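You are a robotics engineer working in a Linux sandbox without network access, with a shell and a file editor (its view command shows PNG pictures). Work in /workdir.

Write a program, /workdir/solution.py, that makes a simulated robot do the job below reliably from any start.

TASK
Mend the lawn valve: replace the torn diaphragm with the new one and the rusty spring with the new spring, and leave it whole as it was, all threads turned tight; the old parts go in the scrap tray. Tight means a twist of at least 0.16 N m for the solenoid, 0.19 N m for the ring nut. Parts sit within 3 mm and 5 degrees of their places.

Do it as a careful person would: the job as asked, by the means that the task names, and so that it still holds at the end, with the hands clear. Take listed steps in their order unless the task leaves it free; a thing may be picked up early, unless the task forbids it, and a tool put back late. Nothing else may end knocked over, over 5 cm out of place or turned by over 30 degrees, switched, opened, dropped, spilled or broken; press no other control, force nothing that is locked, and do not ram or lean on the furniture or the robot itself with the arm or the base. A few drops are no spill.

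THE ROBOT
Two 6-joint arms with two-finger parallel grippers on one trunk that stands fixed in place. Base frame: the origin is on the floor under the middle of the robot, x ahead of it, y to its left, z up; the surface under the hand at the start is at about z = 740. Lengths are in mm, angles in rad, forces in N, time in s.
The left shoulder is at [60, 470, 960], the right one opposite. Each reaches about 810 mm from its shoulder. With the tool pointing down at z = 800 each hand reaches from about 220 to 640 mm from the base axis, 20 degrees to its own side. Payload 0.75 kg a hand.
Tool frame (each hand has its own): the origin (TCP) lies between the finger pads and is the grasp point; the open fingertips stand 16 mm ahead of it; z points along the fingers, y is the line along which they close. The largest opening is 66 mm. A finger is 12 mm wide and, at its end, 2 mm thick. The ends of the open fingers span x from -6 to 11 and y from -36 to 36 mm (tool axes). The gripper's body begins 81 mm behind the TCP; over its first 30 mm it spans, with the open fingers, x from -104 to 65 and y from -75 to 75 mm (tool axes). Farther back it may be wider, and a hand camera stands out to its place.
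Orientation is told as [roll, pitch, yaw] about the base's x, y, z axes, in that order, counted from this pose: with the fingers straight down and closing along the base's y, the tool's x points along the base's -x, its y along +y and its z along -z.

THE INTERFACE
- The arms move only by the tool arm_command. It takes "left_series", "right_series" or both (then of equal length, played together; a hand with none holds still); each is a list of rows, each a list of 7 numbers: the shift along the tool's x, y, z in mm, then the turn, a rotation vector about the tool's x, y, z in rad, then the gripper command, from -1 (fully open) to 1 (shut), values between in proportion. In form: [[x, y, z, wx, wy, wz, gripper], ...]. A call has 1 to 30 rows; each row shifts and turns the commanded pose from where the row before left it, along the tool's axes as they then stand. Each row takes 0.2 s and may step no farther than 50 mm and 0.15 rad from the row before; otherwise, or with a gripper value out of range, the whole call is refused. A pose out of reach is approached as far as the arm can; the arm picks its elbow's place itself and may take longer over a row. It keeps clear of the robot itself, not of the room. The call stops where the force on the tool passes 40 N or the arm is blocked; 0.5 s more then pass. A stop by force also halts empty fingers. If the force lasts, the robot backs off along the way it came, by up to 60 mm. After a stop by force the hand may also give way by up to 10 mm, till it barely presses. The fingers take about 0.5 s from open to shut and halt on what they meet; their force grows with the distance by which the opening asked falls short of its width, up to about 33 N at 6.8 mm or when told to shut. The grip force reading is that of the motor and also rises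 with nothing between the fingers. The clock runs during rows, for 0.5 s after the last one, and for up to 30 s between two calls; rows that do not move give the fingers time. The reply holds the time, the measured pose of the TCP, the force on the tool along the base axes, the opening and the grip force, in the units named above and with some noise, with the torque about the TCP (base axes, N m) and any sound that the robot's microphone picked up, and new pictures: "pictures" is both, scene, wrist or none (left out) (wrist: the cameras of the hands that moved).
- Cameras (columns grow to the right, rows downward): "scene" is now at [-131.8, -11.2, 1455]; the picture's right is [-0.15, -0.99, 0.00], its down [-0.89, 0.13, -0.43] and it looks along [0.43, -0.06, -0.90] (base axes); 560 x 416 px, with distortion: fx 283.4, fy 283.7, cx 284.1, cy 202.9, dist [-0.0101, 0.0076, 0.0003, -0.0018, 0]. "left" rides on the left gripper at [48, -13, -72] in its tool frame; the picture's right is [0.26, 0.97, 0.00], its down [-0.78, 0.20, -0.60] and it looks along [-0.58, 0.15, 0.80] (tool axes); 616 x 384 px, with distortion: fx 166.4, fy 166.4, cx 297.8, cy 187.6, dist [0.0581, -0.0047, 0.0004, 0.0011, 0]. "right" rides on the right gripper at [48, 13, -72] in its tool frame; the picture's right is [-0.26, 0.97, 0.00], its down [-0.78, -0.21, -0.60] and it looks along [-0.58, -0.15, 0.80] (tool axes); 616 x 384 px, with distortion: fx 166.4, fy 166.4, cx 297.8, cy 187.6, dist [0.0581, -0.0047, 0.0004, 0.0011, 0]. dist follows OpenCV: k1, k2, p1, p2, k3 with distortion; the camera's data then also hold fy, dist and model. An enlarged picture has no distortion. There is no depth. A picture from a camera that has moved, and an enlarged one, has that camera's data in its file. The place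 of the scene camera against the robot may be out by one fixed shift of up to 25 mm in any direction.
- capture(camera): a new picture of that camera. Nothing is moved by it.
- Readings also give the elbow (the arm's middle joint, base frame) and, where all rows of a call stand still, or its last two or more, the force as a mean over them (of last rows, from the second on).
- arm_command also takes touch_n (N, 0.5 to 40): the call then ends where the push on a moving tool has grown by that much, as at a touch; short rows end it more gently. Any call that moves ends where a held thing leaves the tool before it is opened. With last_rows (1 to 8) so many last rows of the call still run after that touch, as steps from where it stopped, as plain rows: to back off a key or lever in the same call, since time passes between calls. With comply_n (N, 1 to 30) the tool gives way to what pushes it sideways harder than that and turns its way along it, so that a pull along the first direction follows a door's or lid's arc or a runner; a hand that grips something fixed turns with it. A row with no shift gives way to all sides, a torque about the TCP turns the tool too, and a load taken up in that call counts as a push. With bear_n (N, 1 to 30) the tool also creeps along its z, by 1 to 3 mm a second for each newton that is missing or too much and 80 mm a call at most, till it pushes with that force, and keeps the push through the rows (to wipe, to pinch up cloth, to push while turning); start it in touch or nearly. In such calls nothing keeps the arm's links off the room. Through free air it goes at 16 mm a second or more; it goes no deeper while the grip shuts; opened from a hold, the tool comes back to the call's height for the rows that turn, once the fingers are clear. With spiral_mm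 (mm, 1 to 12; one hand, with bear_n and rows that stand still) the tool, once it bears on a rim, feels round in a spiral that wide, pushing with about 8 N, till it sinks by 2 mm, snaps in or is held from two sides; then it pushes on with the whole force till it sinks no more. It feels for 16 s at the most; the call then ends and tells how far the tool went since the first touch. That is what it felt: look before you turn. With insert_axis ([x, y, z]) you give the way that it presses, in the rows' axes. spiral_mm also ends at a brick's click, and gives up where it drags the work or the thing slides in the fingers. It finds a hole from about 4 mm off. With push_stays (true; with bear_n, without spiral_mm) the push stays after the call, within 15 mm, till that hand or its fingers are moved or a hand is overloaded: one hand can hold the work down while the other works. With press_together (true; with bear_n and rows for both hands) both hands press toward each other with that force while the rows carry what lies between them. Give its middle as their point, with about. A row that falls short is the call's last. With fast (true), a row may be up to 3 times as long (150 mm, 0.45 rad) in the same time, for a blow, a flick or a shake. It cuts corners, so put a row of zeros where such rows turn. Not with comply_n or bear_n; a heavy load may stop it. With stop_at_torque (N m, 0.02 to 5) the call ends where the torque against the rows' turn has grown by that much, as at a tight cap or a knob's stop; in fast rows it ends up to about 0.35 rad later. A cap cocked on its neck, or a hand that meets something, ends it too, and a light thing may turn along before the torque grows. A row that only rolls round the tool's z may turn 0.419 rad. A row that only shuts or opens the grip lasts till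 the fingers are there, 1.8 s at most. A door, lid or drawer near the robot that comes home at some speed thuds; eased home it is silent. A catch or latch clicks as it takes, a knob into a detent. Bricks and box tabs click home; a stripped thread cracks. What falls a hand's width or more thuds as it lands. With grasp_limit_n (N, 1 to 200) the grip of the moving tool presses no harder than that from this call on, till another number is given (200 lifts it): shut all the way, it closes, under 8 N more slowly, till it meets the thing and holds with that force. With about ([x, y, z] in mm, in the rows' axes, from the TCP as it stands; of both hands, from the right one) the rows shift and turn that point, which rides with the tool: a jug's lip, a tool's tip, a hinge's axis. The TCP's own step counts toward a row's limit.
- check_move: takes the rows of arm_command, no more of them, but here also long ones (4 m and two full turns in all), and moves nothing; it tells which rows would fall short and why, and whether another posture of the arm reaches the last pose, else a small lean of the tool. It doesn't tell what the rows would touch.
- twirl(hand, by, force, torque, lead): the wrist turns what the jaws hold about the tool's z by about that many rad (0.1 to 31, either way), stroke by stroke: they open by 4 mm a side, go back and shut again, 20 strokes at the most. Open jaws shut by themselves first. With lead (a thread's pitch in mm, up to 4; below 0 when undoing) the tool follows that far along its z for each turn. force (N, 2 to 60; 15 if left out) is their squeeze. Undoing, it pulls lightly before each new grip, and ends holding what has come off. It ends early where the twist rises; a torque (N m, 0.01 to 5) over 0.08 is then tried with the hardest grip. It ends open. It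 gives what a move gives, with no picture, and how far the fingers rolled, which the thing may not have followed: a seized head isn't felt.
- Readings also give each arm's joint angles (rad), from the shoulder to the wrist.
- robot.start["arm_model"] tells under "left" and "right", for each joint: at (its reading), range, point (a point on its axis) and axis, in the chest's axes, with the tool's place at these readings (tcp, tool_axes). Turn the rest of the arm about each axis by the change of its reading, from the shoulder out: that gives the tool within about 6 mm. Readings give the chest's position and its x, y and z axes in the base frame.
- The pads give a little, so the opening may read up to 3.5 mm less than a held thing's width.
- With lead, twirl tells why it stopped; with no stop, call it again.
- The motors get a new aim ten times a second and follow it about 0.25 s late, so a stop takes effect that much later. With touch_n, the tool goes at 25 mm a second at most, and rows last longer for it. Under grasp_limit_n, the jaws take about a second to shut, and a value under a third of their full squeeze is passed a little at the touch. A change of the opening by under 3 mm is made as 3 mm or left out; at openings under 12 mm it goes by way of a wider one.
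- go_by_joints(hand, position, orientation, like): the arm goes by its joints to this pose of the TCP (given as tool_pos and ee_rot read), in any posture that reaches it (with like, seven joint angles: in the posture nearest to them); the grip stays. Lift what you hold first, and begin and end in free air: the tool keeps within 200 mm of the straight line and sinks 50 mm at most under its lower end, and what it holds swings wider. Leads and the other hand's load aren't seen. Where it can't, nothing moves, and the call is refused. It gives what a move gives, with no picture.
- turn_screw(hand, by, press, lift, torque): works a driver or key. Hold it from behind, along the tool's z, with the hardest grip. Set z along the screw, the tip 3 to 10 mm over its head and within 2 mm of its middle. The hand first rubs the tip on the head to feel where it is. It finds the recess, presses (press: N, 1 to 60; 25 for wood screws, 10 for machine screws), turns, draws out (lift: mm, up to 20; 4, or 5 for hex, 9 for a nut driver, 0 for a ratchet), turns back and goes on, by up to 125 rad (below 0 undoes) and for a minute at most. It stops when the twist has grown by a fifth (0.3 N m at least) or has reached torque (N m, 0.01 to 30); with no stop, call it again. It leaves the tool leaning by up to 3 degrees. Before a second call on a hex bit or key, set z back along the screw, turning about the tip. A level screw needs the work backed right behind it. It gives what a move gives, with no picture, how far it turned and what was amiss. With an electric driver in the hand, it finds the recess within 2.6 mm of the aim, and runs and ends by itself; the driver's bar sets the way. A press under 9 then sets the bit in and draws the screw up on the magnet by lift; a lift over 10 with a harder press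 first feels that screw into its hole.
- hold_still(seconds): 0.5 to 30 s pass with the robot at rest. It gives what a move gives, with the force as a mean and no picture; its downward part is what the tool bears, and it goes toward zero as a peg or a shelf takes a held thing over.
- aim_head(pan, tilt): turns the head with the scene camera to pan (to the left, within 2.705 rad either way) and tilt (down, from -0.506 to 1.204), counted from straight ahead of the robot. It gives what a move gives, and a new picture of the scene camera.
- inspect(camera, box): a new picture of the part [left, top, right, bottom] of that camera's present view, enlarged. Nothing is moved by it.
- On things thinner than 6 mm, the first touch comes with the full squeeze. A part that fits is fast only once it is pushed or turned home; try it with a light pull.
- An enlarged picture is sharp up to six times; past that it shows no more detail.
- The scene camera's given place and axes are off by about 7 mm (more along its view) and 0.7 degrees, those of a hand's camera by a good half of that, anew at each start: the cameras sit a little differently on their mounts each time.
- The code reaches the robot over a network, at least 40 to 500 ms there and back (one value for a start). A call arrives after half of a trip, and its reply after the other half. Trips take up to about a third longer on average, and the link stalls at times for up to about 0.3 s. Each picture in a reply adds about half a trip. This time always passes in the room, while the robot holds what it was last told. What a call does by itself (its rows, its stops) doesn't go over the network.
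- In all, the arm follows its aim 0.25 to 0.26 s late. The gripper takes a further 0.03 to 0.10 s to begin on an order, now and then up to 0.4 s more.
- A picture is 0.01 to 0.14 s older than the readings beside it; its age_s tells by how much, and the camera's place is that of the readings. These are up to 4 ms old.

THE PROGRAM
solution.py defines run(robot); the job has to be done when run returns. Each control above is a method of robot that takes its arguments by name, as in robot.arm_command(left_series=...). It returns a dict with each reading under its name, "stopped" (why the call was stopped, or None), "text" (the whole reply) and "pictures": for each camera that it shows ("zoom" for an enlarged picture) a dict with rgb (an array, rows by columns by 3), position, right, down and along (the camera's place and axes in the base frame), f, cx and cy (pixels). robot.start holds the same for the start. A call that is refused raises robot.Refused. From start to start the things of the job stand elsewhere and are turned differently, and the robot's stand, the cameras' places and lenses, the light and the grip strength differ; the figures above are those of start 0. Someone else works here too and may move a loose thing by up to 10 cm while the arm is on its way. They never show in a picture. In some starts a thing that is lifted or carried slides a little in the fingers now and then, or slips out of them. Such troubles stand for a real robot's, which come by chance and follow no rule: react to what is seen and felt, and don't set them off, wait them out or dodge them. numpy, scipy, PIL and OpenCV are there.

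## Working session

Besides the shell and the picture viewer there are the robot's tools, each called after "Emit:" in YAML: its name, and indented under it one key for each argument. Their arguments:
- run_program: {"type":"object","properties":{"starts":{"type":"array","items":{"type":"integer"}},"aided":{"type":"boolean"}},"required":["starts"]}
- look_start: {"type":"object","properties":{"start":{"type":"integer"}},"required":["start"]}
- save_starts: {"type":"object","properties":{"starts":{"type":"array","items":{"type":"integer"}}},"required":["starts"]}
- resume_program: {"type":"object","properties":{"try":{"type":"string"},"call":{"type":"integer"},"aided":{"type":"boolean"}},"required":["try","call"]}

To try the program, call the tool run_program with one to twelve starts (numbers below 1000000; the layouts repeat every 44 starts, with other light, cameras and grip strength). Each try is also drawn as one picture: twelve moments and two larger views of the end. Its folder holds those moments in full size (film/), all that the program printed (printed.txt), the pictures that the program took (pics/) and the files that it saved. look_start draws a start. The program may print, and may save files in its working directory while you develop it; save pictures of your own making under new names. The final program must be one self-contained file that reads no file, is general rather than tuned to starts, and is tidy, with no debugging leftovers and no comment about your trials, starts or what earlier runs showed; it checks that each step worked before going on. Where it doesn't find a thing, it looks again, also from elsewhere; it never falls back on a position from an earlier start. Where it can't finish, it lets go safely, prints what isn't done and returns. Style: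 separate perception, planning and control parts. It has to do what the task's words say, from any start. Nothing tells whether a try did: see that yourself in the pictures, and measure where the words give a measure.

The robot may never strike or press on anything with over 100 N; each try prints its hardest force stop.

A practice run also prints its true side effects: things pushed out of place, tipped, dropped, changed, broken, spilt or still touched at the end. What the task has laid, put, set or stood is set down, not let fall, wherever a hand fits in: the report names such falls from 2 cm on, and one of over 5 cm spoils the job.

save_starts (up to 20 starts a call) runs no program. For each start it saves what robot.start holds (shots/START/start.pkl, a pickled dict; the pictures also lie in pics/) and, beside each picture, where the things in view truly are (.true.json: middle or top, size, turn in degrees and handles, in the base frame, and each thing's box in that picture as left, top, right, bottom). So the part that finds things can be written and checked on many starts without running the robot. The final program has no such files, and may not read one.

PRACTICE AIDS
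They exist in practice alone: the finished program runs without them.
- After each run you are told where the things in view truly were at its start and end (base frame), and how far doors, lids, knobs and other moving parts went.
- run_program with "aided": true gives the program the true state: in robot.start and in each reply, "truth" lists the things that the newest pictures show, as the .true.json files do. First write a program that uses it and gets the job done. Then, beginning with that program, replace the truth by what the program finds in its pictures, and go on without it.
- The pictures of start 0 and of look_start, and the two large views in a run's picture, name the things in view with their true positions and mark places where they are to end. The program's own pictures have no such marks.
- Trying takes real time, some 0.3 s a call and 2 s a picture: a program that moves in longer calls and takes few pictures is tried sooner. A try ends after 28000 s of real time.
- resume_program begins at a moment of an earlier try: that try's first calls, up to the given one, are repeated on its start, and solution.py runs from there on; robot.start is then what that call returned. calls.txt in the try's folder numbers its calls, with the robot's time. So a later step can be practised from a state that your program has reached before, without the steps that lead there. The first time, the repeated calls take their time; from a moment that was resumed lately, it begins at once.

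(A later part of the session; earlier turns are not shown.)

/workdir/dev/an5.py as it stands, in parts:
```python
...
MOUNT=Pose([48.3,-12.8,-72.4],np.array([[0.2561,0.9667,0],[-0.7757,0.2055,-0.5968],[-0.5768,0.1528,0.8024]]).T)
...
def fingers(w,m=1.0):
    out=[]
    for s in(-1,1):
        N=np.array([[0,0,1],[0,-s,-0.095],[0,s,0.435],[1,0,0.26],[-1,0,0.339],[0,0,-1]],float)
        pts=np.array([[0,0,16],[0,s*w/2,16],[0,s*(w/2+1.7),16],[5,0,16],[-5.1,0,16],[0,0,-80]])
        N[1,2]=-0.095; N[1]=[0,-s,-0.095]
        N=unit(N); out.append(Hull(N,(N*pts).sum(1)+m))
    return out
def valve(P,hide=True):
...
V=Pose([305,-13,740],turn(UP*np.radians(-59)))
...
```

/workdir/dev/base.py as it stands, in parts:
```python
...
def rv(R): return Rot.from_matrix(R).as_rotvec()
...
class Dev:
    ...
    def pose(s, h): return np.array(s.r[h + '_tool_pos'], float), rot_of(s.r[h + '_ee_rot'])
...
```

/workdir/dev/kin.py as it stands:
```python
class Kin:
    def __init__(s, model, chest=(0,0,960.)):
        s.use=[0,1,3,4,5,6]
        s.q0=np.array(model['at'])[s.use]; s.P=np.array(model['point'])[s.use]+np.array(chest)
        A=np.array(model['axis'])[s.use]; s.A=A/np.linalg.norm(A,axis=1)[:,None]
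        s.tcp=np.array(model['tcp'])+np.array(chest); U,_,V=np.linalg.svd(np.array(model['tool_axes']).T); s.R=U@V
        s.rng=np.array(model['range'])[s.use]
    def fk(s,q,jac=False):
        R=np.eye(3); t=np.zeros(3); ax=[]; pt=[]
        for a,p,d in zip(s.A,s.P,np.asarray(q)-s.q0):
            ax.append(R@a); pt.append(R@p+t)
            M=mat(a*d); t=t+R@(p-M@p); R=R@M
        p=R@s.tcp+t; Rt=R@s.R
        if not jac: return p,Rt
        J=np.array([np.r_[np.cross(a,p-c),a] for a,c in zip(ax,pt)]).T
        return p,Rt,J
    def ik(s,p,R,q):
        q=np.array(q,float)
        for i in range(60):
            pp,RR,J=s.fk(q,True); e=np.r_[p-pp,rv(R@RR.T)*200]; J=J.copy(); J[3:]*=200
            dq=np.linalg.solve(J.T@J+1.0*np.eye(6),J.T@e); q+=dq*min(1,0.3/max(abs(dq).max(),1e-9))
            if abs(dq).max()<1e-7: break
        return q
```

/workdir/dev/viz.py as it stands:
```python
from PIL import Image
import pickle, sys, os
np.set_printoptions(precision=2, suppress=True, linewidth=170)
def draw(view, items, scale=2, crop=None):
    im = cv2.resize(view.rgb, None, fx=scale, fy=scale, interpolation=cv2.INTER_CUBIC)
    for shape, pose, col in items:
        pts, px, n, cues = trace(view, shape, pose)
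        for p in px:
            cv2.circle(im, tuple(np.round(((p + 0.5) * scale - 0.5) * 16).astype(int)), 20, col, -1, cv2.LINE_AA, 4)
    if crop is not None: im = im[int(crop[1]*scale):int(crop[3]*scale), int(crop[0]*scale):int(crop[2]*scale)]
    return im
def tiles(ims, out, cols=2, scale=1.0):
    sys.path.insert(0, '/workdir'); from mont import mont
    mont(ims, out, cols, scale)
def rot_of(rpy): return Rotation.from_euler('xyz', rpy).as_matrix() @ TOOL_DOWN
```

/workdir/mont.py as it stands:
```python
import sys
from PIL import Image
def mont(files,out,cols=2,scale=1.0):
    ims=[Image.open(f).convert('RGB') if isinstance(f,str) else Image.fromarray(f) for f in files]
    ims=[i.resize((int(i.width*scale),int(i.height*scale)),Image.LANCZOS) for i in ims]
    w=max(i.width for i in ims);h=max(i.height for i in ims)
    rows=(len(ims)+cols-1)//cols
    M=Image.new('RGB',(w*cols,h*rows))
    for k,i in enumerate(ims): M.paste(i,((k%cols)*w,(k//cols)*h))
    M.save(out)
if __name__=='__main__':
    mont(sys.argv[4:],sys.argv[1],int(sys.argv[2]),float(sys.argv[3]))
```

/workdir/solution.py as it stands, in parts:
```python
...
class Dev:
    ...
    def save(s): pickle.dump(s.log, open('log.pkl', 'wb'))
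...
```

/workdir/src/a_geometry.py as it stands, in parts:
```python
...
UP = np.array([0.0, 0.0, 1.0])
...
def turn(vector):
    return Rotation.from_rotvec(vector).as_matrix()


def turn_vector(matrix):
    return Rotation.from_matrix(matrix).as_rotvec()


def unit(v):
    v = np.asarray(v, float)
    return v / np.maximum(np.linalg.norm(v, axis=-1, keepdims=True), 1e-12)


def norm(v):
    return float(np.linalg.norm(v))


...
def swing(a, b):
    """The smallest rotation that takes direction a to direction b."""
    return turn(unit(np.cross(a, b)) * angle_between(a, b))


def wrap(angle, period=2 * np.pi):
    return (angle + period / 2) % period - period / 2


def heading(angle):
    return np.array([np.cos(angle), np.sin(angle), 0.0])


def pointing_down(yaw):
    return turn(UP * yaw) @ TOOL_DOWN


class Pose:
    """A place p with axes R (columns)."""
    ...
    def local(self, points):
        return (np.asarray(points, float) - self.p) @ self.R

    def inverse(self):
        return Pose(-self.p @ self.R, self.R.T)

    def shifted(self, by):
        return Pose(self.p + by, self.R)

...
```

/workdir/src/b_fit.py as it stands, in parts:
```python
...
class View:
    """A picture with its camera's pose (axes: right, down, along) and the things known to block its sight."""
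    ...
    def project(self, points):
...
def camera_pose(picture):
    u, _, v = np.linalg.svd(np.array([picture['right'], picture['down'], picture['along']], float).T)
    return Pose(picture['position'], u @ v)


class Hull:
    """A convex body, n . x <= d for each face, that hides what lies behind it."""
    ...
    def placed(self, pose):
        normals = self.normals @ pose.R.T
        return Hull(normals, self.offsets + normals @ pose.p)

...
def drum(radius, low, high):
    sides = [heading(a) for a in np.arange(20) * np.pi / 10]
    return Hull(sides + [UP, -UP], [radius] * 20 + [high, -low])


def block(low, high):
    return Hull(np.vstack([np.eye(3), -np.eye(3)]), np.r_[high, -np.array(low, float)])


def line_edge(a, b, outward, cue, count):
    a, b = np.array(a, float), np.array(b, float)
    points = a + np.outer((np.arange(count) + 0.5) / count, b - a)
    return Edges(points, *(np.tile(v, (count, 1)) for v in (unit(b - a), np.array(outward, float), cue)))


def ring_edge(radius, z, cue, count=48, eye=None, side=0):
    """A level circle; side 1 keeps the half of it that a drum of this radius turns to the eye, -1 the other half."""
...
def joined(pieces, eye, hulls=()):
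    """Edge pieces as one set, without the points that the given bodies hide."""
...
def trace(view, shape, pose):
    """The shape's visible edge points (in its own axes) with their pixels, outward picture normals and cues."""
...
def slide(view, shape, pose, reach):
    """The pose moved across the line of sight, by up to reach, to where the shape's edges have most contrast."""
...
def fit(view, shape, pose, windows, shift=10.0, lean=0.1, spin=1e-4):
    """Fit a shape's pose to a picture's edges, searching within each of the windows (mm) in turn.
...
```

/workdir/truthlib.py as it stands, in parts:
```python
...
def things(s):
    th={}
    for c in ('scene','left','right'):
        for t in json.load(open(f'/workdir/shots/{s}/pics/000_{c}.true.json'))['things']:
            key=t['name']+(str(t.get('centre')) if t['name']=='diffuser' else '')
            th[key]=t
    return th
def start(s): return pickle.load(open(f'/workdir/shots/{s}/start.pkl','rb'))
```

```bash
cd /workdir; cat > dev/an6.py <<'EOF'
exec(open('/workdir/dev/an5.py').read().split("P=np.array([136.")[0])
mat=turn; rv=turn_vector
exec(open('/workdir/dev/kin.py').read())
sys.path.insert(0,'/workdir'); from truthlib import *
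import matplotlib
EOF
python3 -c "import matplotlib; print(matplotlib.__version__)"; cat > dev/an6.py <<'EOF'
exec(open('/workdir/dev/an5.py').read().split("P=np.array([136.")[0])
mat=turn; rv=turn_vector
exec(open('/workdir/dev/kin.py').read())
sys.path.insert(0,'/workdir'); from truthlib import *
CAL=CAL.shifted([2.6,0,0]); P=np.array([136.,9,80,28,20.5]); sh=valve(P)
for s in (0,13):
    log=pickle.load(open(f'/workdir/runs/009_start{s}/log.pkl','rb')); st=start(s); K=Kin(st['arm_model']['left'])
    t=things(s)['lawn valve body']; V=Pose([*t['centre'][:2],740],turn(UP*np.radians(t['yaw'])))
    g=None; out=[]
    for name,kw,r in log:
        if name=='q': qc=kw
        if name=='arm_command': last=r
        if name!='inspect': continue
        p=r['pictures']['zoom']; tool=camera_pose(p)@MOUNT.inverse()
        v=View(p,tool@CAL); v.blockers=[h.placed(tool.shifted(tool.R[:,0]*2.6)) for h in fingers(66)]
        g=slide(v,sh,V if g is None else F.pose,30 if g is None else 8); F=fit(v,sh,g,(10,5,2.5,1.5,1.5),shift=20,lean=0.1,spin=0.1)
        tt=V@F.pose.inverse()@tool
        qr=K.ik(tool.p,tool.R,qc); qt=K.ik(tt.p,tt.R,qc); out.append((qc,qr,qt,F.share,tt.p-tool.p,np.degrees(rv(tt.R@tool.R.T))))
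    print('start',s,out[0][0])
    for j in range(6):
        o=out[1+12*j:13+12*j]
        print(' joint',j,'cmd   ',np.array([1000*(a[0][j]-out[0][0][j]) for a in o]).round().astype(int))
        print('     cmd-read  ',np.array([1000*(a[0][j]-a[1][j]) for a in o]).round().astype(int))
        print('     true-read ',np.array([1000*(a[2][j]-a[1][j]) for a in o]).round().astype(int))
        print('     dp mean',np.mean([a[4] for a in o],0),'sd',np.std([a[4] for a in o],0),'dR',np.mean([a[5] for a in o],0),'sd',np.std([a[5] for a in o],0), min(a[3] for a in o).__round__(2))
EOF
python3 dev/an6.py
```

```text
start 0 [1.1  0.72 0.91 0.   1.51 0.5 ]
 joint 0 cmd    [ 12  24  36  24  12   0 -12 -24 -36 -24 -12   0]
     cmd-read   [ 2  5  3 -2 -4 -3 -3 -5 -1  6  3  4]
     true-read  [-32 -32 -33 -32 -32 -31 -31 -30 -30 -30 -30 -31]
     dp mean [-3.36  0.29  3.19] sd [0.26 0.12 0.15] dR [-2.82  4.88  0.96] sd [0.08 0.12 0.01] 0.89
 joint 1 cmd    [ 15  31  46  31  15   0 -15 -31 -46 -31 -15   0]
     cmd-read   [  4   7  11  -6 -19 -20 -22 -20 -19  -3  13  10]
     true-read  [-14 -14 -14 -13 -14 -14 -15 -15 -15 -14 -14 -15]
     dp mean [-3.39  0.26  3.25] sd [0.08 0.16 0.13] dR [-2.84  4.89  1.  ] sd [0.02 0.04 0.11] 0.87
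 joint 2 cmd    [ 22  44  66  44  22   0 -22 -44 -66 -44 -22   0]
     cmd-read   [ 3 11 -4 -4 -6  0  2 -9 -2  8  6  4]
     true-read  [18 15 11 16 14 19 22 23 28 22 18 17]
     dp mean [-3.39  0.3   3.16] sd [0.19 0.42 0.11] dR [-2.82  4.86  0.94] sd [0.03 0.08 0.18] 0.87
 joint 3 cmd    [ 25  50  75  50  25   0 -25 -50 -75 -50 -25   0]
     cmd-read   [ 6  7  9 -1  1 -1 -2 -2  0  6  5  5]
     true-read  [99 99 99 99 99 98 98 98 98 98 98 99]
     dp mean [-3.34  0.27  3.25] sd [0.41 0.31 0.9 ] dR [-2.82  4.89  0.96] sd [0.06 0.01 0.02] 0.89
 joint 4 cmd    [ 25  50  75  50  25   0 -25 -50 -75 -50 -25   0]
     cmd-read   [ -3  -1  -9 -10 -12 -14 -12 -13  -7  -9   2   0]
     true-read  [-6 -6 -6 -7 -7 -7 -8 -7 -7 -9 -7 -8]
     dp mean [-3.39  0.37  3.24] sd [0.34 0.24 0.1 ] dR [-2.83  4.88  0.96] sd [0.03 0.07 0.02] 0.88
 joint 5 cmd    [ 30  60  90  60  30   0 -30 -60 -90 -60 -30   0]
     cmd-read   [  4   4   3  -6  -5  -4 -13  -8  -8   3   2   5]
     true-read  [-20 -21 -21 -21 -20 -21 -20 -20 -20 -20 -20 -21]
     dp mean [-3.37  0.33  3.27] sd [0.1  0.11 0.13] dR [-2.82  4.89  0.96] sd [0.03 0.03 0.03] 0.88
start 13 [0.8  0.41 1.43 0.   1.3  0.2 ]
 joint 0 cmd    [ 12  24  36  24  12   0 -12 -24 -36 -24 -12   0]
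     cmd-read   [ 7  7  8 -1  0 -1 -3 -4 -1  5  5  9]
     true-read  [12 11 11 11 11 12 12 12 13 12 12 13]
     dp mean [ 4.34 -6.55  2.09] sd [0.12 0.12 0.13] dR [-0.34 -1.99 -3.14] sd [0.06 0.06 0.01] 0.86
 joint 1 cmd    [ 15  31  46  31  15   0 -15 -31 -46 -31 -15   0]
     cmd-read   [  4   6   2 -14 -26 -19 -23 -26 -26 -11   3   5]
     true-read  [5 5 6 6 5 5 3 4 4 3 3 5]
     dp mean [ 4.36 -6.6   2.03] sd [0.26 0.18 0.16] dR [-0.33 -2.   -3.15] sd [0.03 0.07 0.02] 0.9
 joint 2 cmd    [ 22  44  66  44  22   0 -22 -44 -66 -44 -22   0]
     cmd-read   [  6  11   4 -11  -8  -8  -2 -10  -3  19  13  18]
     true-read  [-16 -17 -19 -18 -17 -16 -13 -12 -10 -10 -13 -12]
     dp mean [ 4.3  -6.66  2.2 ] sd [0.48 0.21 0.33] dR [-0.33 -2.01 -3.14] sd [0.03 0.12 0.02] 0.88
 joint 3 cmd    [ 25  50  75  50  25   0 -25 -50 -75 -50 -25   0]
     cmd-read   [13  9  9  2  9  3  8  1  3  9 12 13]
     true-read  [-22 -21 -21 -21 -22 -21 -22 -22 -23 -22 -23 -22]
     dp mean [ 4.18 -6.59  2.12] sd [0.21 0.54 0.35] dR [-0.32 -2.02 -3.13] sd [0.08 0.06 0.1 ] 0.87
 joint 4 cmd    [ 25  50  75  50  25   0 -25 -50 -75 -50 -25   0]
     cmd-read   [ -7  -3 -11  -8 -15 -12 -10  -8 -11  -5  -1  -8]
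     true-read  [-19 -18 -18 -19 -19 -19 -20 -21 -21 -21 -20 -19]
     dp mean [ 4.33 -6.66  2.09] sd [0.42 0.16 0.36] dR [-0.33 -2.01 -3.14] sd [0.04 0.08 0.03] 0.88
 joint 5 cmd    [ 30  60  90  60  30   0 -30 -60 -90 -60 -30   0]
     cmd-read   [  3   4  -1  -9  -5  -4 -12  -9  -7   2   5   5]
     true-read  [-36 -38 -37 -37 -37 -36 -37 -36 -36 -36 -36 -36]
     dp mean [ 4.27 -6.63  2.04] sd [0.13 0.29 0.12] dR [-0.32 -2.   -3.14] sd [0.02 0.01 0.01] 0.9Traceback (most recent call last):
  File "<string>", line 1, in <module>
    import matplotlib; print(matplotlib.__version__)
    ^^^^^^^^^^^^^^^^^
ModuleNotFoundError: No module named 'matplotlib'
```

```bash
cd /workdir
cat > src/c_shapes.py <<'EOF'


# ======================================================================== perception: what the things look like
# Each shape maps the eye's place, in the thing's own axes (origin: middle of its foot, z up), to the edges it shows.

FINGER_MIDDLE = 2.6      # the fingertips' middle along the tool's x
FINGER_END = 16.0
OPEN = 66.0


def finger_shape(width):
    def shape(eye):
        pieces = []
        for s in (-1, 1):
            def at(x, y, back):
                return [FINGER_MIDDLE + x, s * (width / 2 + y), FINGER_END - back]
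            pieces += [line_edge(at(-4.6, -0.1, 0), at(4.0, -0.1, 0), [0, -0.3 * s, 1], DARK, 12),
                       line_edge(at(-5.44, 0.0, 1), at(-13.24, 2.19, 24), [-1, 0, 0], DARK, 14),
                       line_edge(at(5.22, 2.57, 2), at(9.82, 12.14, 24), [0.3, s, 0], DARK, 14)]
        return joined(pieces, eye)
    return shape


def finger_hulls(width, margin=0.8):
    hulls = []
    for s in (-1, 1):
        normals = unit([[0, 0, 1], [0, -s, -0.095], [0, s, 0.45], [1, 0, 0.26], [-1, 0, 0.34], [0, 0, -1]])
        points = np.array([[0, 0, 0], [0, s * width / 2, 0], [0, s * (width / 2 + 1.7), 0],
                           [5, 0, 0], [-5.1, 0, 0], [0, 0, -100]]) + [FINGER_MIDDLE, 0, FINGER_END]
        hulls.append(Hull(normals, (normals * points).sum(1) + margin))
    return hulls


def plate_edges(eye):
    corners = np.array([[100, 55, 0], [-100, 55, 0], [-100, -55, 0], [100, -55, 0]], float)
    pieces = []
    for a, b in zip(corners, np.roll(corners, -1, 0)):
        outward = unit(a + b)
        level = UP * (0 if outward @ (eye - a) > 0 else 8)
        pieces.append(line_edge(a + level, b + level, outward, NOT_WOOD, int(norm(a - b) / 5)))
    return pieces


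BODY_HULLS = [drum(27, 8, 70), block([-102, -17, 8], [102, 17, 48])]


def whole_valve(eye):
    pieces = plate_edges(eye) + [ring_edge(9, 136, RED, 32), ring_edge(20.5, 80, DARK)]
    return joined(pieces, eye, BODY_HULLS + [drum(31, 58, 78), drum(20, 78, 97), drum(14.5, 97, 133)])


def valve_body(eye):
    return joined(plate_edges(eye), eye, BODY_HULLS)
EOF
cat > src/e_control.py <<'EOF'


# ======================================================================== control: one arm with its hand and camera

class Trouble(Exception):
    """A step did not work."""


class Chain:
    """Kinematics of one arm as its motors read it: waist, shoulder, elbow, forearm, wrist pitch, wrist roll."""
    JOINTS = [0, 1, 3, 4, 5, 6]

    def __init__(self, model, chest):
        self.zero = np.array(model['at'])[self.JOINTS]
        self.limits = np.array(model['range'])[self.JOINTS]
        self.points = chest.at(np.array(model['point'])[self.JOINTS])
        self.axes = unit(np.array(model['axis'])[self.JOINTS]) @ chest.R.T
        u, _, v = np.linalg.svd(np.array(model['tool_axes']).T)
        self.tool = chest @ Pose(model['tcp'], u @ v)
        self.shoulder = self.points[1]
        self.span = norm(self.points[2] - self.shoulder) + norm(self.points[4] - self.points[2])
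        self.hand = norm(self.tool.p - self.points[4])

    def forward(self, q):
        """The tool's pose and the joints' axes and points."""
        link, axes, points = Pose(np.zeros(3)), [], []
        for axis, point, rotation in zip(self.axes, self.points, turn(self.axes * (q - self.zero)[:, None])):
            axes.append(link.R @ axis)
            points.append(link.at(point))
            link = link @ Pose(point - rotation @ point, rotation)
        return link @ self.tool, np.array(axes), np.array(points)

    def jacobian(self, q):
        tool, axes, points = self.forward(q)
        return np.hstack([np.cross(axes, tool.p - points), axes]).T

    def solve(self, goal, q, pose_at=None):
        """The joint angles near q that bring the tool (or what pose_at makes of the angles) to the goal."""
        scale = np.array([1, 1, 1, 200, 200, 200.0])
        for _ in range(50):
            pose = pose_at(q) if pose_at else self.forward(q)[0]
            miss = np.r_[goal.p - pose.p, turn_vector(goal.R @ pose.R.T)] * scale
            slope = self.jacobian(q) * scale[:, None]
            step = np.linalg.solve(slope.T @ slope + 4 * np.eye(6), slope.T @ miss)
            q = q + step * min(1.0, 0.3 / max(np.abs(step).max(), 1e-9))
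            q[2] = max(q[2], 0.22)
            if np.abs(step).max() < 2e-5:
                break
        return q


class Link:
    """The robot, with its latest readings."""

    def __init__(self, robot):
        self.robot, self.readings = robot, robot.start

    def call(self, name, **arguments):
        reply = getattr(self.robot, name)(**arguments)
        if 'left_tool_pos' in reply:
            self.readings = reply
        return reply


class Hand:
    """Poses given to and by a Hand are its readings, corrected by what its camera has seen."""
    # How far a joint's aim has to turn back before the joint follows.
    SLACK = np.array([0.006, 0.022, 0.009, 0.005, 0.006, 0.009])
    SPARE_REACH = 3.0

    def __init__(self, link, side):
        self.link, self.side = link, side
        start = link.readings
        self.chain = Chain(start['arm_model'][side], Pose(start['chest position'], np.array(start['chest axes']).T))
        self.raw_camera = start['pictures'][side]
        s = 1 if side == 'left' else -1
        self.nominal_mount = camera_pose({
            'position': [48.3, -12.8 * s, -72.4], 'right': [0.256 * s, 0.9667, 0],
            'down': [-0.7757, 0.2055 * s, -0.5968], 'along': [-0.5768, 0.1528 * s, 0.8024]})
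        self.mount = self.nominal_mount
        self.camera_bias = self.read().p - (camera_pose(self.raw_camera) @ self.mount.inverse()).p
        self.twist = np.zeros(2)       # error of the read orientation about the forearm and the wrist's pitch axis
        self.shift = np.zeros(3)       # error of the read place
        self.opening = OPEN
        self.stopped = None
        self.resync()

    # ---- state

    def reading(self, name):
        return self.link.readings[f'{self.side}_{name}']

    def read(self):
        return Pose(self.reading('tool_pos'), Rotation.from_euler('xyz', self.reading('ee_rot')).as_matrix() @ TOOL_DOWN)

    @property
    def width(self):
        return float(self.reading('gripper_width'))

    def joints(self, read=None):
        return self.chain.solve(read or self.read(), np.array(self.reading('joint angles'))[Chain.JOINTS])

    def pose_at(self, q):
        tool, axes, _ = self.chain.forward(q)
        return Pose(tool.p + self.shift, turn(self.twist @ axes[3:5]) @ tool.R)

    def pose(self):
        return self.pose_at(self.joints())

    def resync(self):
        """Start afresh from where the arm is, after the robot has set its aim by itself."""
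        self.aim, self.way = self.joints(), np.zeros(6)
        self.goal = self.aim.copy()

    def level_by(self, axis):
        """Correct the read orientation so that a direction, seen in a thing that stands upright, points up."""
        axes = self.chain.forward(self.joints())[1][3:5]
        self.twist = self.twist + np.linalg.solve(axes[:, :2].T, turn_vector(swing(axis, UP))[:2])

    # ---- reach

    def bearing(self, place):
        return float(np.arctan2(*(np.asarray(place)[:2] - self.chain.shoulder[:2])[::-1]))

    def distance(self, place):
        return norm(np.asarray(place)[:2] - self.chain.shoulder[:2])

    def down(self, place, roll=0.0):
        """Axes of the tool pointing down at a place, the camera toward the shoulder unless rolled."""
        return pointing_down(self.bearing(place) + roll)

    def within_reach(self, pose, pivot=None):
        """The pose, leaned outward about the pivot as little as the arm's length demands."""
        pivot = pose.p if pivot is None else pivot
        across = np.cross(heading(self.bearing(pose.p)), UP)
        error = turn(self.twist @ [heading(self.bearing(pose.p)), -across])
        for lean in np.arange(0, 1.0, 0.005):
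            rotation = turn(across * lean)
            leaned = Pose(pivot + rotation @ (pose.p - pivot), rotation @ pose.R)
            wrist = leaned.p - self.shift - self.chain.hand * error.T @ leaned.axis
            if norm(wrist - self.chain.shoulder) < self.chain.span - self.SPARE_REACH:
                return leaned
        raise Trouble(f'the {self.side} hand cannot reach {np.round(pose.p)}')

    def joints_for(self, pose):
        q = self.joints()
        here = self.pose_at(q)
        swung = wrap(self.bearing(pose.p) - self.bearing(here.p))
        q[0] += swung * self.chain.axes[0][2]
        q = self.chain.solve(pose, q, self.pose_at)
        q[5] = wrap(q[5])
        return np.clip(q, self.chain.limits[:, 0] + 0.02, self.chain.limits[:, 1] - 0.02)

    # ---- moving

    def send(self, rows, **options):
        self.stopped = None
        for first in range(0, len(rows), 30):
            reply = self.link.call('arm_command', **{f'{self.side}_series': rows[first:first + 30]}, **options)
            self.stopped = reply['stopped']
            if self.stopped:
                self.resync()
                break
        return not self.stopped

    def row(self, shift=(0, 0, 0), rotation=(0, 0, 0)):
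        return [float(v) for v in (*shift, *rotation, np.clip(1 - 2 * self.opening / OPEN, -1, 1))]

    def drive(self, aim, step=30.0, rest=0, **options):
        """Lead the aim along a straight line to these joint angles."""
        start, end = self.chain.forward(self.aim)[0], self.chain.forward(aim)[0]
        turned = max(norm(turn_vector(start.R.T @ end.R)), abs(aim[5] - self.aim[5]))
        count = int(max(norm(end.p - start.p) / step, turned / min(0.12, step / 150))) + 1
        rows, last = [], start
        for part in np.arange(1, count + 1) / count:
            pose = Pose(start.p + part * (end.p - start.p), self.chain.forward(self.aim + part * (aim - self.aim))[0].R)
            rows.append(self.row(last.local(pose.p), turn_vector(last.R.T @ pose.R)))
            last = pose
        self.aim = aim
        return self.send(rows + [self.row()] * rest, **options)

    def nudge(self, change, least=0.0015, **options):
        """Turn the joints by so much from where they are, taking up each one's slack."""
        way = np.where(np.abs(change) > least, np.sign(change), self.way)
        aim = self.aim + np.where(np.abs(change) > least, change, 0) + (way - self.way) * self.SLACK / 2
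        aim[2] = max(aim[2], 0.26)
        self.way = way
        return self.drive(aim, **options)

    def move(self, pose, step=30.0, **options):
        q = self.joints_for(self.within_reach(pose))
        return self.nudge(q - self.joints(), step=step, **options)

    def settle(self, pose, across=0.7, along=1.5, point=(0, 0, 0), tries=12):
        """Bring a point of the tool to where it is in this pose; the wrist, which sticks least, does the last bit."""
        pose = self.within_reach(pose, pose.at(point))
        goal, wanted = self.joints_for(pose), pose.at(point)
        for _ in range(tries):
            q = self.joints()
            now = self.pose_at(q)
            miss = wanted - now.at(point)
            askew = norm(turn_vector(pose.R @ now.R.T)[:2])
            if norm(miss[:2]) < across and abs(miss[2]) < along and askew < 0.025:
                return True
            if norm(miss[:2]) > 4 or abs(miss[2]) >= along or askew >= 0.025:
                change, least = goal - q, 0.003
            else:
                _, axes, points = self.chain.forward(q)
                slope = np.cross(axes[3:5], now.at(point) - self.shift - points[3:5])[:, :2].T
                change, least = np.r_[0, 0, 0, np.linalg.solve(slope, miss[:2]), 0], 0.35 * across / 200
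            if not self.nudge(change, least, step=10):
                return False
        return False

    def grip(self, opening, force=None):
        self.opening = opening
        self.send([self.row()] * 2, **({'grasp_limit_n': force} if force else {}))
        return self.width

    # ---- seeing

    def look(self, points=None, margin=6):
        """A picture from the hand's camera: all it sees, or an enlargement of the part that holds these points."""
        if points is None:
            picture = self.link.call('capture', camera=self.side)['pictures'][self.side]
        else:
            box = box_around(View(self.raw_camera, self.pose() @ self.mount), points, margin)
            picture = self.link.call('inspect', camera=self.side, box=box)['pictures']['zoom']
        read = (camera_pose(picture) @ self.nominal_mount.inverse()).shifted(self.camera_bias)
        tool = self.pose_at(self.joints(read))
        view = View(picture, tool @ self.mount)
        view.tool = tool
        view.blockers = [hull.placed(tool) for hull in finger_hulls(self.width)]
        return view

    def calibrate(self):
        """Find how the camera sits on its mount from where it sees the fingertips."""
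        shape = finger_shape(self.width)
        view = self.look(self.pose().at(shape(None).points), margin=12)
        view.blockers = []
        found = fit(view, shape, slide(view, shape, view.tool, 10), (4, 2, 1, 0.6), 5.0, 0.007, 0.007)
        if found.share > 0.8:
            self.mount = found.pose.inverse() @ view.camera
        return found.share > 0.8


def box_around(view, points, margin):
    """The part of a picture that holds the points, no smaller than what can be enlarged sharply."""
    pixels = view.project(points).reshape(-1, 2).clip(0, view.size - 1)
    low, high = pixels.min(0) - margin, pixels.max(0) + margin
    half = np.minimum(np.maximum((high - low) / 2, view.size / 12), view.size / 2)
    middle = ((low + high) / 2).clip(half, view.size - half)
    return [int(round(v)) for v in (*(middle - half), *(middle + half))]
EOF
cat > dev/dbg.py <<'EOF'

# ---- development hooks
import pickle as _pk, os as _os
from PIL import Image as _Im
np.set_printoptions(precision=2, suppress=True, linewidth=170)
class DBG: n=0; link=None
def say(*a): print('[%3d %5.0fs]'%(DBG.n, DBG.link.readings['time']), *a, flush=True)
_call=Link.call
def _c(self,name,**kw):
    DBG.link=self; DBG.n+=1; r=_call(self,name,**kw)
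    if r.get('stopped'): say('STOPPED',name,r['stopped'])
    for l in r.get('text','').split('\n'):
        if 'sound' in l or 'heard' in l: say('SOUND',l)
    return r
Link.call=_c
def state(h,tag=''):
    DBG.link=h.link; p=h.pose(); say(tag,h.side,p.p,'tilt',np.degrees(turn_vector(swing(-UP,p.axis))[:2]),'w',h.width,h.reading('grip_force'),'F',np.array(h.reading('contact_force')),'M',np.array(h.reading('moment')),'lag',((h.aim-h.joints())*1000).round().astype(int),'q6 %.2f'%h.joints()[5])
def keep(view,name,items=(),scale=1):
    im=cv2.resize(view.rgb,None,fx=scale,fy=scale,interpolation=cv2.INTER_CUBIC)
    for shape,pose in items:
        for p in trace(view,shape,pose)[1]: cv2.circle(im,tuple(np.round(((p+.5)*scale-.5)*16).astype(int)),14,(255,0,255),-1,cv2.LINE_AA,4)
    _Im.fromarray(im).save(f'z_{DBG.n:03d}_{name}.png')
    _pk.dump(dict(rgb=view.rgb,cam=(view.camera.p,view.camera.R),K=view.matrix,dist=view.dist,tool=(view.tool.p,view.tool.R) if hasattr(view,'tool') else None,blockers=[(b.normals,b.offsets) for b in view.blockers],poses=[(p.p,p.R) for s,p in items]),open(f'z_{DBG.n:03d}_{name}.pkl','wb'))
def truth(link,name):
    for t in link.readings.get('truth',[]):
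        if t['name']==name: return t
def stash(hands,**extra):
    _pk.dump(dict(hands={h.side:dict(twist=h.twist,shift=h.shift,mount=(h.mount.p,h.mount.R),aim=h.aim,way=h.way,opening=h.opening,bias=h.camera_bias) for h in hands},**extra),open('stash.pkl','wb')); say('stashed at call',DBG.n)
def unstash(robot,run):
    st=_pk.load(open(f'/workdir/runs/{run}/stash.pkl','rb')); s0=_pk.load(open(f"/workdir/shots/{run.split('start')[1]}/start.pkl",'rb'))
    link=Link(robot); now=link.readings; link.readings=s0; hs={}
    for side,d in st['hands'].items():
        h=Hand(link,side); hs[side]=h
        h.twist,h.shift,h.mount,h.aim,h.way,h.opening,h.camera_bias=d['twist'],d['shift'],Pose(*d['mount']),d['aim'],d['way'],d['opening'],d['bias']
    link.readings=now; DBG.link=link
    return link,hs,st
def scene_zoom(link,centre,radius,name):
    v=View(link.robot.start['pictures']['scene']) if 'scene' in link.robot.start.get('pictures',{}) else DBG.scene
    pts=np.array(centre)+radius*np.r_[np.eye(3),-np.eye(3)]
    keep(View(link.call('inspect',camera='scene',box=box_around(v,pts,2))['pictures']['zoom']),name)
EOF
cat > build.sh <<'EOF'
#!/bin/bash
cd /workdir; cat src/*.py dev/dbg.py "$@" > solution.py; python3 -m py_compile solution.py
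EOF
chmod +x build.sh
cat > dev/e4.py <<'EOF'
PLATE_PTS=np.array([[x,y,z] for x in(-100,100) for y in(-55,55) for z in(0,)]+[[0,0,137]],float)
def see_valve(h,V,shape,first=False,tag='valve'):
    v=h.look(V.at(PLATE_PTS),margin=25 if first else 8)
    F=fit(v,shape,slide(v,shape,V,35 if first else 6),(10,5,2.5,1.5,1.5) if first else (4,2,1.5),20,0.1,0.1)
    keep(v,tag,[(shape,F.pose)])
    rel=v.tool.inverse()@F.pose; h.level_by(F.pose.axis); W=h.pose()@rel
    W=Pose(W.p,turn(UP*W.yaw))
    say('valve',W.p,'share %.2f'%F.share,F.count,'tilt %.2f'%np.degrees(F.pose.tilt),'twist',np.degrees(h.twist))
    return W
def run(robot):
    link=Link(robot); L=Hand(link,'left'); R=Hand(link,'right'); DBG.link=link
    R.move(Pose([300,-400,1000],pointing_down(0)))
    t=truth(link,'lawn valve body'); V=Pose([*t['centre'][:2],740],turn(UP*np.radians(t['yaw'])))
    h=L; h.move(Pose(V.p+UP*230,h.down(V.p))); state(h)
    say('cal',h.calibrate(),h.mount.p,np.degrees(turn_vector(h.mount.R@h.nominal_mount.R.T)))
    V=see_valve(h,V,whole_valve,True)
    for z in (185,135,105):
        n=DBG.n; ok=h.settle(Pose(V.p+UP*z,h.down(V.p)),1.0,3); state(h,f'settle {ok} {DBG.n-n}')
        V=see_valve(h,V,whole_valve)
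    for z in (100,90,82,75):
        n=DBG.n; ok=h.settle(Pose(V.p+UP*z,h.down(V.p)),0.8,2); state(h,f'settle {ok} {DBG.n-n}')
    keep(h.look(),'low'); scene_zoom(link,V.p+UP*90,70,'s')
    stash([L,R],V=(V.p,V.R))
    h.grip(0,20); state(h,'gripped'); keep(h.look(),'grip')
    for i in range(3):
        r=link.call('twirl',hand='left',by=-6.3,force=20,torque=1.0,lead=-2); h.resync(); say(r['text']); state(h,'twirl'); say([k for k in r if not k.startswith(('left_','right_'))])
        scene_zoom(link,V.p+UP*90,70,'s'); say(truth(link,'ring nut'))
EOF
./build.sh dev/e4.py
```

```text
(no output)
```

Emit:
run_program:
  starts: [0]
  aided: true

```text
start 0: the program ran to its end; ended at 185 s after 34 calls; force stops 0; side effects: sv nut is still touched; sv solenoid is still touched; picture: runs/010_start0/film.png
truly, at the start (base frame, mm): lawn valve body middle [305.0, -13.0, 775.0], turned -59.0 degrees; new diaphragm middle [427.0, 162.0, 750.0], turned 12.0 degrees; new spring middle [284.0, 215.0, 760.0], turned -118.0 degrees; valve bonnet middle [305.0, -13.0, 823.0], turned -59.0 degrees; solenoid middle [305.0, -13.0, 856.0], turned -59.0 degrees; ring nut middle [305.0, -13.0, 810.0], turned -59.0 degrees; scrap top [379.0, -317.0, 744.0], turned -100.0 degrees; scrap tray middle [379.0, -317.0, 754.0], turned -100.0 degrees; diffuser middle [210.0, -200.0, 752.0], turned -79.0 degrees; valve spares board middle [304.0, 281.0, 744.0], turned -77.0 degrees; leaflet middle [667.0, -93.0, 873.0], turned -90.0 degrees; diffuser middle [410.0, -520.0, 752.0], turned -4.0 degrees
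truly, at the end (base frame, mm): lawn valve body middle [305.0, -13.0, 775.0], turned -59.0 degrees; new diaphragm middle [427.0, 162.0, 750.0], turned 12.0 degrees; new spring middle [284.0, 215.0, 760.0], turned -118.0 degrees; valve bonnet middle [305.0, -13.0, 823.0], turned -59.0 degrees; solenoid middle [304.0, -14.0, 856.0], turned -59.0 degrees; ring nut middle [305.0, -13.0, 812.0], turned 94.0 degrees; scrap top [379.0, -317.0, 744.0], turned -100.0 degrees; diffuser middle [210.0, -200.0, 752.0], turned -79.0 degrees; scrap tray middle [379.0, -317.0, 754.0], turned -100.0 degrees; diffuser middle [410.0, -520.0, 752.0], turned -4.0 degrees; valve spares board middle [304.0, 281.0, 744.0], turned -77.0 degrees; carbon mini cartridge middle [530.0, -560.0, 783.0], turned 10.0 degrees; leaflet middle [667.0, -93.0, 873.0], turned -90.0 degrees
0.02, -0.09]
left_gripper_width: 66.0
left_grip_force: 0.1
left_joint angles: [1.117, 0.843, 0.0, 1.129, -0.07, 1.145, 3.058]
left_elbow: [175.1, 232.9, 1115.0]
right_tool_pos: [299.3, -400.1, 1001.4]
right_ee_rot: [0.009, -0.012, -0.001]
right_contact_force: [0.5, 0.8, 0.2]
right_moment: [-0.01, -0.01, -0.02]
right_gripper_width: 66.0
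right_grip_force: 0.1
right_joint angles: [0.279, -0.351, 0.0, 2.128, 0.005, 1.353, 0.279]
right_elbow: [15.0, -482.9, 1262.0]
chest position: [-0.0, -0.0, 960.1]
chest axes: [[1.0, 0.0, 0.0], [0.0, 1.0, 0.0], [0.0, 0.0, 1.0]]
head pan, tilt: [-0.148, 1.121]
stopped: the force on the tool changed by as much as was asked; the commanded pose is now the measured one
fingers rolled: 0.0
strokes: 0
[ 31   131s] twirl left [310.  -14.5 798.9] tilt [-1.62  1.26] w 66.0 0.1 F [-2.1  4.3  0.7] M [-0.08 -0.02 -0.09] lag [0 0 0 0 0 0] q6 3.06
[ 31   131s] ['stopped', 'text', 'time', 'chest position', 'chest axes', 'head pan, tilt', 'fingers rolled', 'strokes', 'truth', 'pictures']
[ 32   131s] {'name': 'ring nut', 'centre': [305.0, -13.0, 812.0], 'size': [60.0, 60.0, 20.0], 'yaw': 93.0, 'tilt': 0, 'foot_top_z': [802.0, 822.0]}
[ 33   184s] STOPPED twirl the arm has no room for the strokes
[ 33   184s] time: 183.8
left_tool_pos: [308.2, -16.7, 798.5]
left_ee_rot: [-0.045, 0.014, 1.923]
left_contact_force: [-3.0, 2.4, 2.8]
left_moment: [0.02, -0.32, -0.06]
left_gripper_width: 56.1
left_grip_force: 19.9
left_joint angles: [1.115, 0.853, 0.0, 1.108, -0.047, 1.161, 3.056]
left_elbow: [177.1, 232.0, 1112.0]
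right_tool_pos: [299.3, -400.1, 1001.4]
right_ee_rot: [0.009, -0.012, -0.001]
right_contact_force: [0.5, -0.2, 0.0]
right_moment: [0.02, 0.04, 0.01]
right_gripper_width: 66.0
right_grip_force: 0.1
right_joint angles: [0.279, -0.351, 0.0, 2.128, 0.005, 1.353, 0.279]
right_elbow: [15.0, -482.9, 1262.0]
chest position: [-0.1, -0.0, 960.1]
chest axes: [[1.0, 0.0, 0.0001], [0.0, 1.0, 0.0], [-0.0001, 0.0, 1.0]]
head pan, tilt: [-0.148, 1.121]
fingers rolled: -0.052
strokes: 3
stopped: the arm has no room for the strokes
[ 33   184s] twirl left [308.2 -16.7 798.5] tilt [-1.81  2.5 ] w 56.1 19.9 F [-3.   2.4  2.8] M [ 0.02 -0.32 -0.06] lag [0 0 0 0 0 0] q6 3.06
[ 33   184s] ['stopped', 'text', 'time', 'chest position', 'chest axes', 'head pan, tilt', 'fingers rolled', 'strokes', 'truth', 'pictures']
[ 34   184s] {'name': 'ring nut', 'centre': [305.0, -13.0, 812.0], 'size': [60.0, 60.0, 20.0], 'yaw': 94.0, 'tilt': 0, 'foot_top_z': [802.0, 822.0]}
```

```bash
cd /workdir; grep -E '^\[|rolled|strokes|stopped|allow' runs/010_start0/printed.txt | cut -c1-210; cd runs/010_start0; ls z_*png; python3 ../../mont.py ../../view/a.png 2 1.1 z_*low.png z_*grip.png z_*_s.png
```

```text
[  2     6s]  left [306.3 -15.2 964.7] tilt [ 0.15 -0.05] w 66.0 0.1 F [ 2.4 -2.5  1.8] M [0.07 0.02 0.06] lag [ 3 -4  5  2  0 -7] q6 0.00
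[  3     6s] cal True [ 53.51 -16.88 -72.51] [-0.1  -0.01  0.13]
[  4     6s] valve [307.95 -15.41 736.36] share 0.91 161 tilt 5.52 twist [ 5.53 -0.36]
[  6    10s] settle True 2 left [308.  -15.2 921.5] tilt [0.08 0.07] w 66.0 0.1 F [ 0.  -0.4  2.3] M [ 0.03  0.09 -0.06] lag [  3  -1  22  -1 -14   6] q6 0.03
[  7    10s] valve [308.17 -15.48 738.34] share 0.93 150 tilt 0.28 twist [ 5.62 -0.09]
[  8    13s] settle True 1 left [308.  -15.3 873.8] tilt [-0.09  0.09] w 66.0 0.0 F [ 0.3 -1.4  2.9] M [ 0.08  0.02 -0.05] lag [  4   1  20  -1 -13   1] q6 0.04
[  9    13s] valve [307.63 -14.55 738.02] share 0.93 129 tilt 0.29 twist [5.7  0.19]
[ 10    16s] settle True 1 left [307.5 -14.8 842.3] tilt [-0.  0.] w 66.0 0.0 F [0.3 0.2 2.1] M [0.03 0.08 0.08] lag [  3  -1  21  -1 -12  -5] q6 0.03
[ 11    16s] valve [307.81 -15.08 736.14] share 0.78 110 tilt 0.47 twist [6.02 0.55]
[ 12    18s] settle True 1 left [308.2 -15.2 836.4] tilt [-0.16  0.02] w 66.0 0.0 F [ 0.6 -1.7  2.2] M [ 0.04  0.09 -0.02] lag [  3   0  19  -2 -10   4] q6 0.04
[ 13    19s] settle True 1 left [307.9 -14.3 825.8] tilt [-0.13 -0.03] w 66.0 0.1 F [ 0.  -0.3  2.8] M [ 0.07  0.11 -0.06] lag [ 3  4 11 -1 -2  1] q6 0.04
[ 17    24s] settle True 4 left [307.8 -14.8 818.9] tilt [0.24 0.2 ] w 66.0 0.1 F [ 1.2 -3.2 -3.3] M [-0.09  0.01 -0.05] lag [  3 -23   2  -4   0   9] q6 0.03
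[ 24    33s] settle True 7 left [308.4 -15.5 811.1] tilt [-0.08 -0.27] w 66.0 0.0 F [ 2.9 -5.3 -2.8] M [ 0.08 -0.01 -0.04] lag [  2 -26  10   1 -11   2] q6 0.04
[ 26    33s] stashed at call 26
[ 27    36s] gripped left [308.4 -16.7 811.5] tilt [-0.41 -0.37] w 58.5 19.3 F [ 3.8 -8.5 -0.2] M [ 0.06  0.06 -0.06] lag [  1 -25  10   0  -6   2] q6 0.04
[ 29   106s] time: 105.9
fingers rolled: -2.67
strokes: 5
[ 29   106s] twirl left [308.2 -17.7 799.2] tilt [-2.06  0.11] w 66.0 0.0 F [ 2.4 -5.3 -0.3] M [ 0.08  0.04 -0.01] lag [0 0 0 0 0 0] q6 3.06
[ 29   106s] ['stopped', 'text', 'time', 'chest position', 'chest axes', 'head pan, tilt', 'fingers rolled', 'strokes', 'truth', 'pictures']
[ 30   106s] {'name': 'ring nut', 'centre': [305.0, -13.0, 812.0], 'size': [60.0, 60.0, 20.0], 'yaw': 93.0, 'tilt': 0, 'foot_top_z': [802.0, 822.0]}
[ 31   131s] STOPPED twirl the force on the tool changed by as much as was asked; the commanded pose is now the measured one
[ 31   131s] time: 130.9
stopped: the force on the tool changed by as much as was asked; the commanded pose is now the measured one
fingers rolled: 0.0
strokes: 0
[ 31   131s] twirl left [310.  -14.5 798.9] tilt [-1.62  1.26] w 66.0 0.1 F [-2.1  4.3  0.7] M [-0.08 -0.02 -0.09] lag [0 0 0 0 0 0] q6 3.06
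[ 31   131s] ['stopped', 'text', 'time', 'chest position', 'chest axes', 'head pan, tilt', 'fingers rolled', 'strokes', 'truth', 'pictures']
[ 32   131s] {'name': 'ring nut', 'centre': [305.0, -13.0, 812.0], 'size': [60.0, 60.0, 20.0], 'yaw': 93.0, 'tilt': 0, 'foot_top_z': [802.0, 822.0]}
[ 33   184s] STOPPED twirl the arm has no room for the strokes
[ 33   184s] time: 183.8
fingers rolled: -0.052
strokes: 3
stopped: the arm has no room for the strokes
[ 33   184s] twirl left [308.2 -16.7 798.5] tilt [-1.81  2.5 ] w 56.1 19.9 F [-3.   2.4  2.8] M [ 0.02 -0.32 -0.06] lag [0 0 0 0 0 0] q6 3.06
[ 33   184s] ['stopped', 'text', 'time', 'chest position', 'chest axes', 'head pan, tilt', 'fingers rolled', 'strokes', 'truth', 'pictures']
[ 34   184s] {'name': 'ring nut', 'centre': [305.0, -13.0, 812.0], 'size': [60.0, 60.0, 20.0], 'yaw': 94.0, 'tilt': 0, 'foot_top_z': [802.0, 822.0]}
z_004_valve.png
z_007_valve.png
z_009_valve.png
z_011_valve.png
z_025_low.png
z_026_s.png
z_028_grip.png
z_030_s.png
z_032_s.png
z_034_s.png
```

View /workdir/view/a.png

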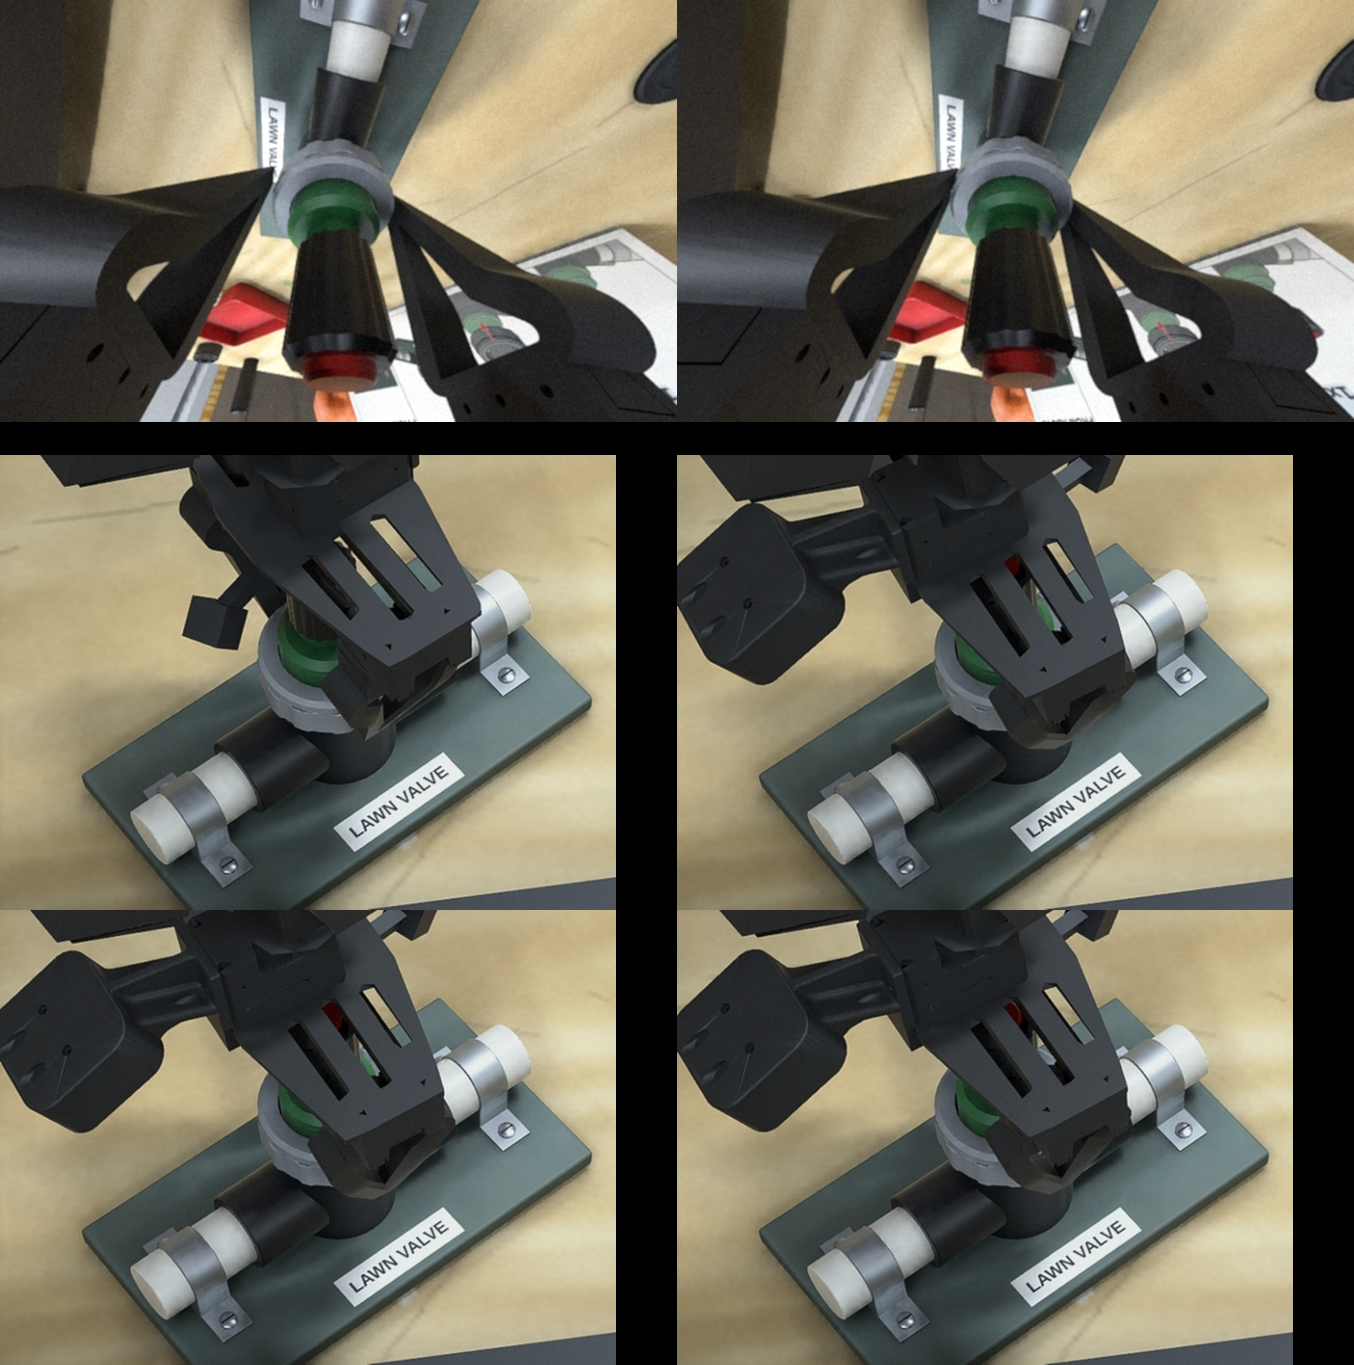

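```bash
cd /workdir
cat > dev/e5.py <<'EOF'
def roll(h,by,rate=0.3,**kw):
    n=int(abs(by)/rate)+1; h.aim=h.aim+np.r_[0,0,0,0,0,by*ROLL]
    return h.send([h.row(rotation=(0,0,by/n))]*n,**kw)
def nut(link):
    t=truth(link,'ring nut'); b=truth(link,'valve bonnet'); s=truth(link,'solenoid')
    say('   nut',t and (t['centre'],t['yaw'],t['tilt']),'bonnet',b and (b['centre'],b['yaw'],b['tilt']),'sol',s and (s['centre'],s['yaw']))
def run(robot):
    global ROLL
    link,hs,st=unstash(robot,'010_start0'); h=hs['left']; V=Pose(*st['V']); DBG.scene=View(_pk.load(open('/workdir/shots/0/start.pkl','rb'))['pictures']['scene'])
    ROLL=float(np.sign(h.chain.axes[5]@h.chain.tool.axis)); say('ROLL',ROLL,h.joints())
    h.settle(Pose(V.p+UP*79,h.down(V.p)),0.8,2); state(h)
    roll(h,2.7); state(h,'wound')
    for k in range(2):
        h.grip(0,30); state(h,'gripped')
        for i in range(9):
            roll(h,-0.6,pictures='wrist'); state(h,'roll'); nut(link)
        keep(h.look(),'low')
        h.grip(66); state(h,'open'); roll(h,5.4); state(h,'back',)
    stash(hs.values(),V=(V.p,V.R))
    scene_zoom(link,V.p+UP*90,70,'s'); keep(h.look(),'low'); nut(link)
EOF
./build.sh dev/e5.py
```

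```text
(no output)
```

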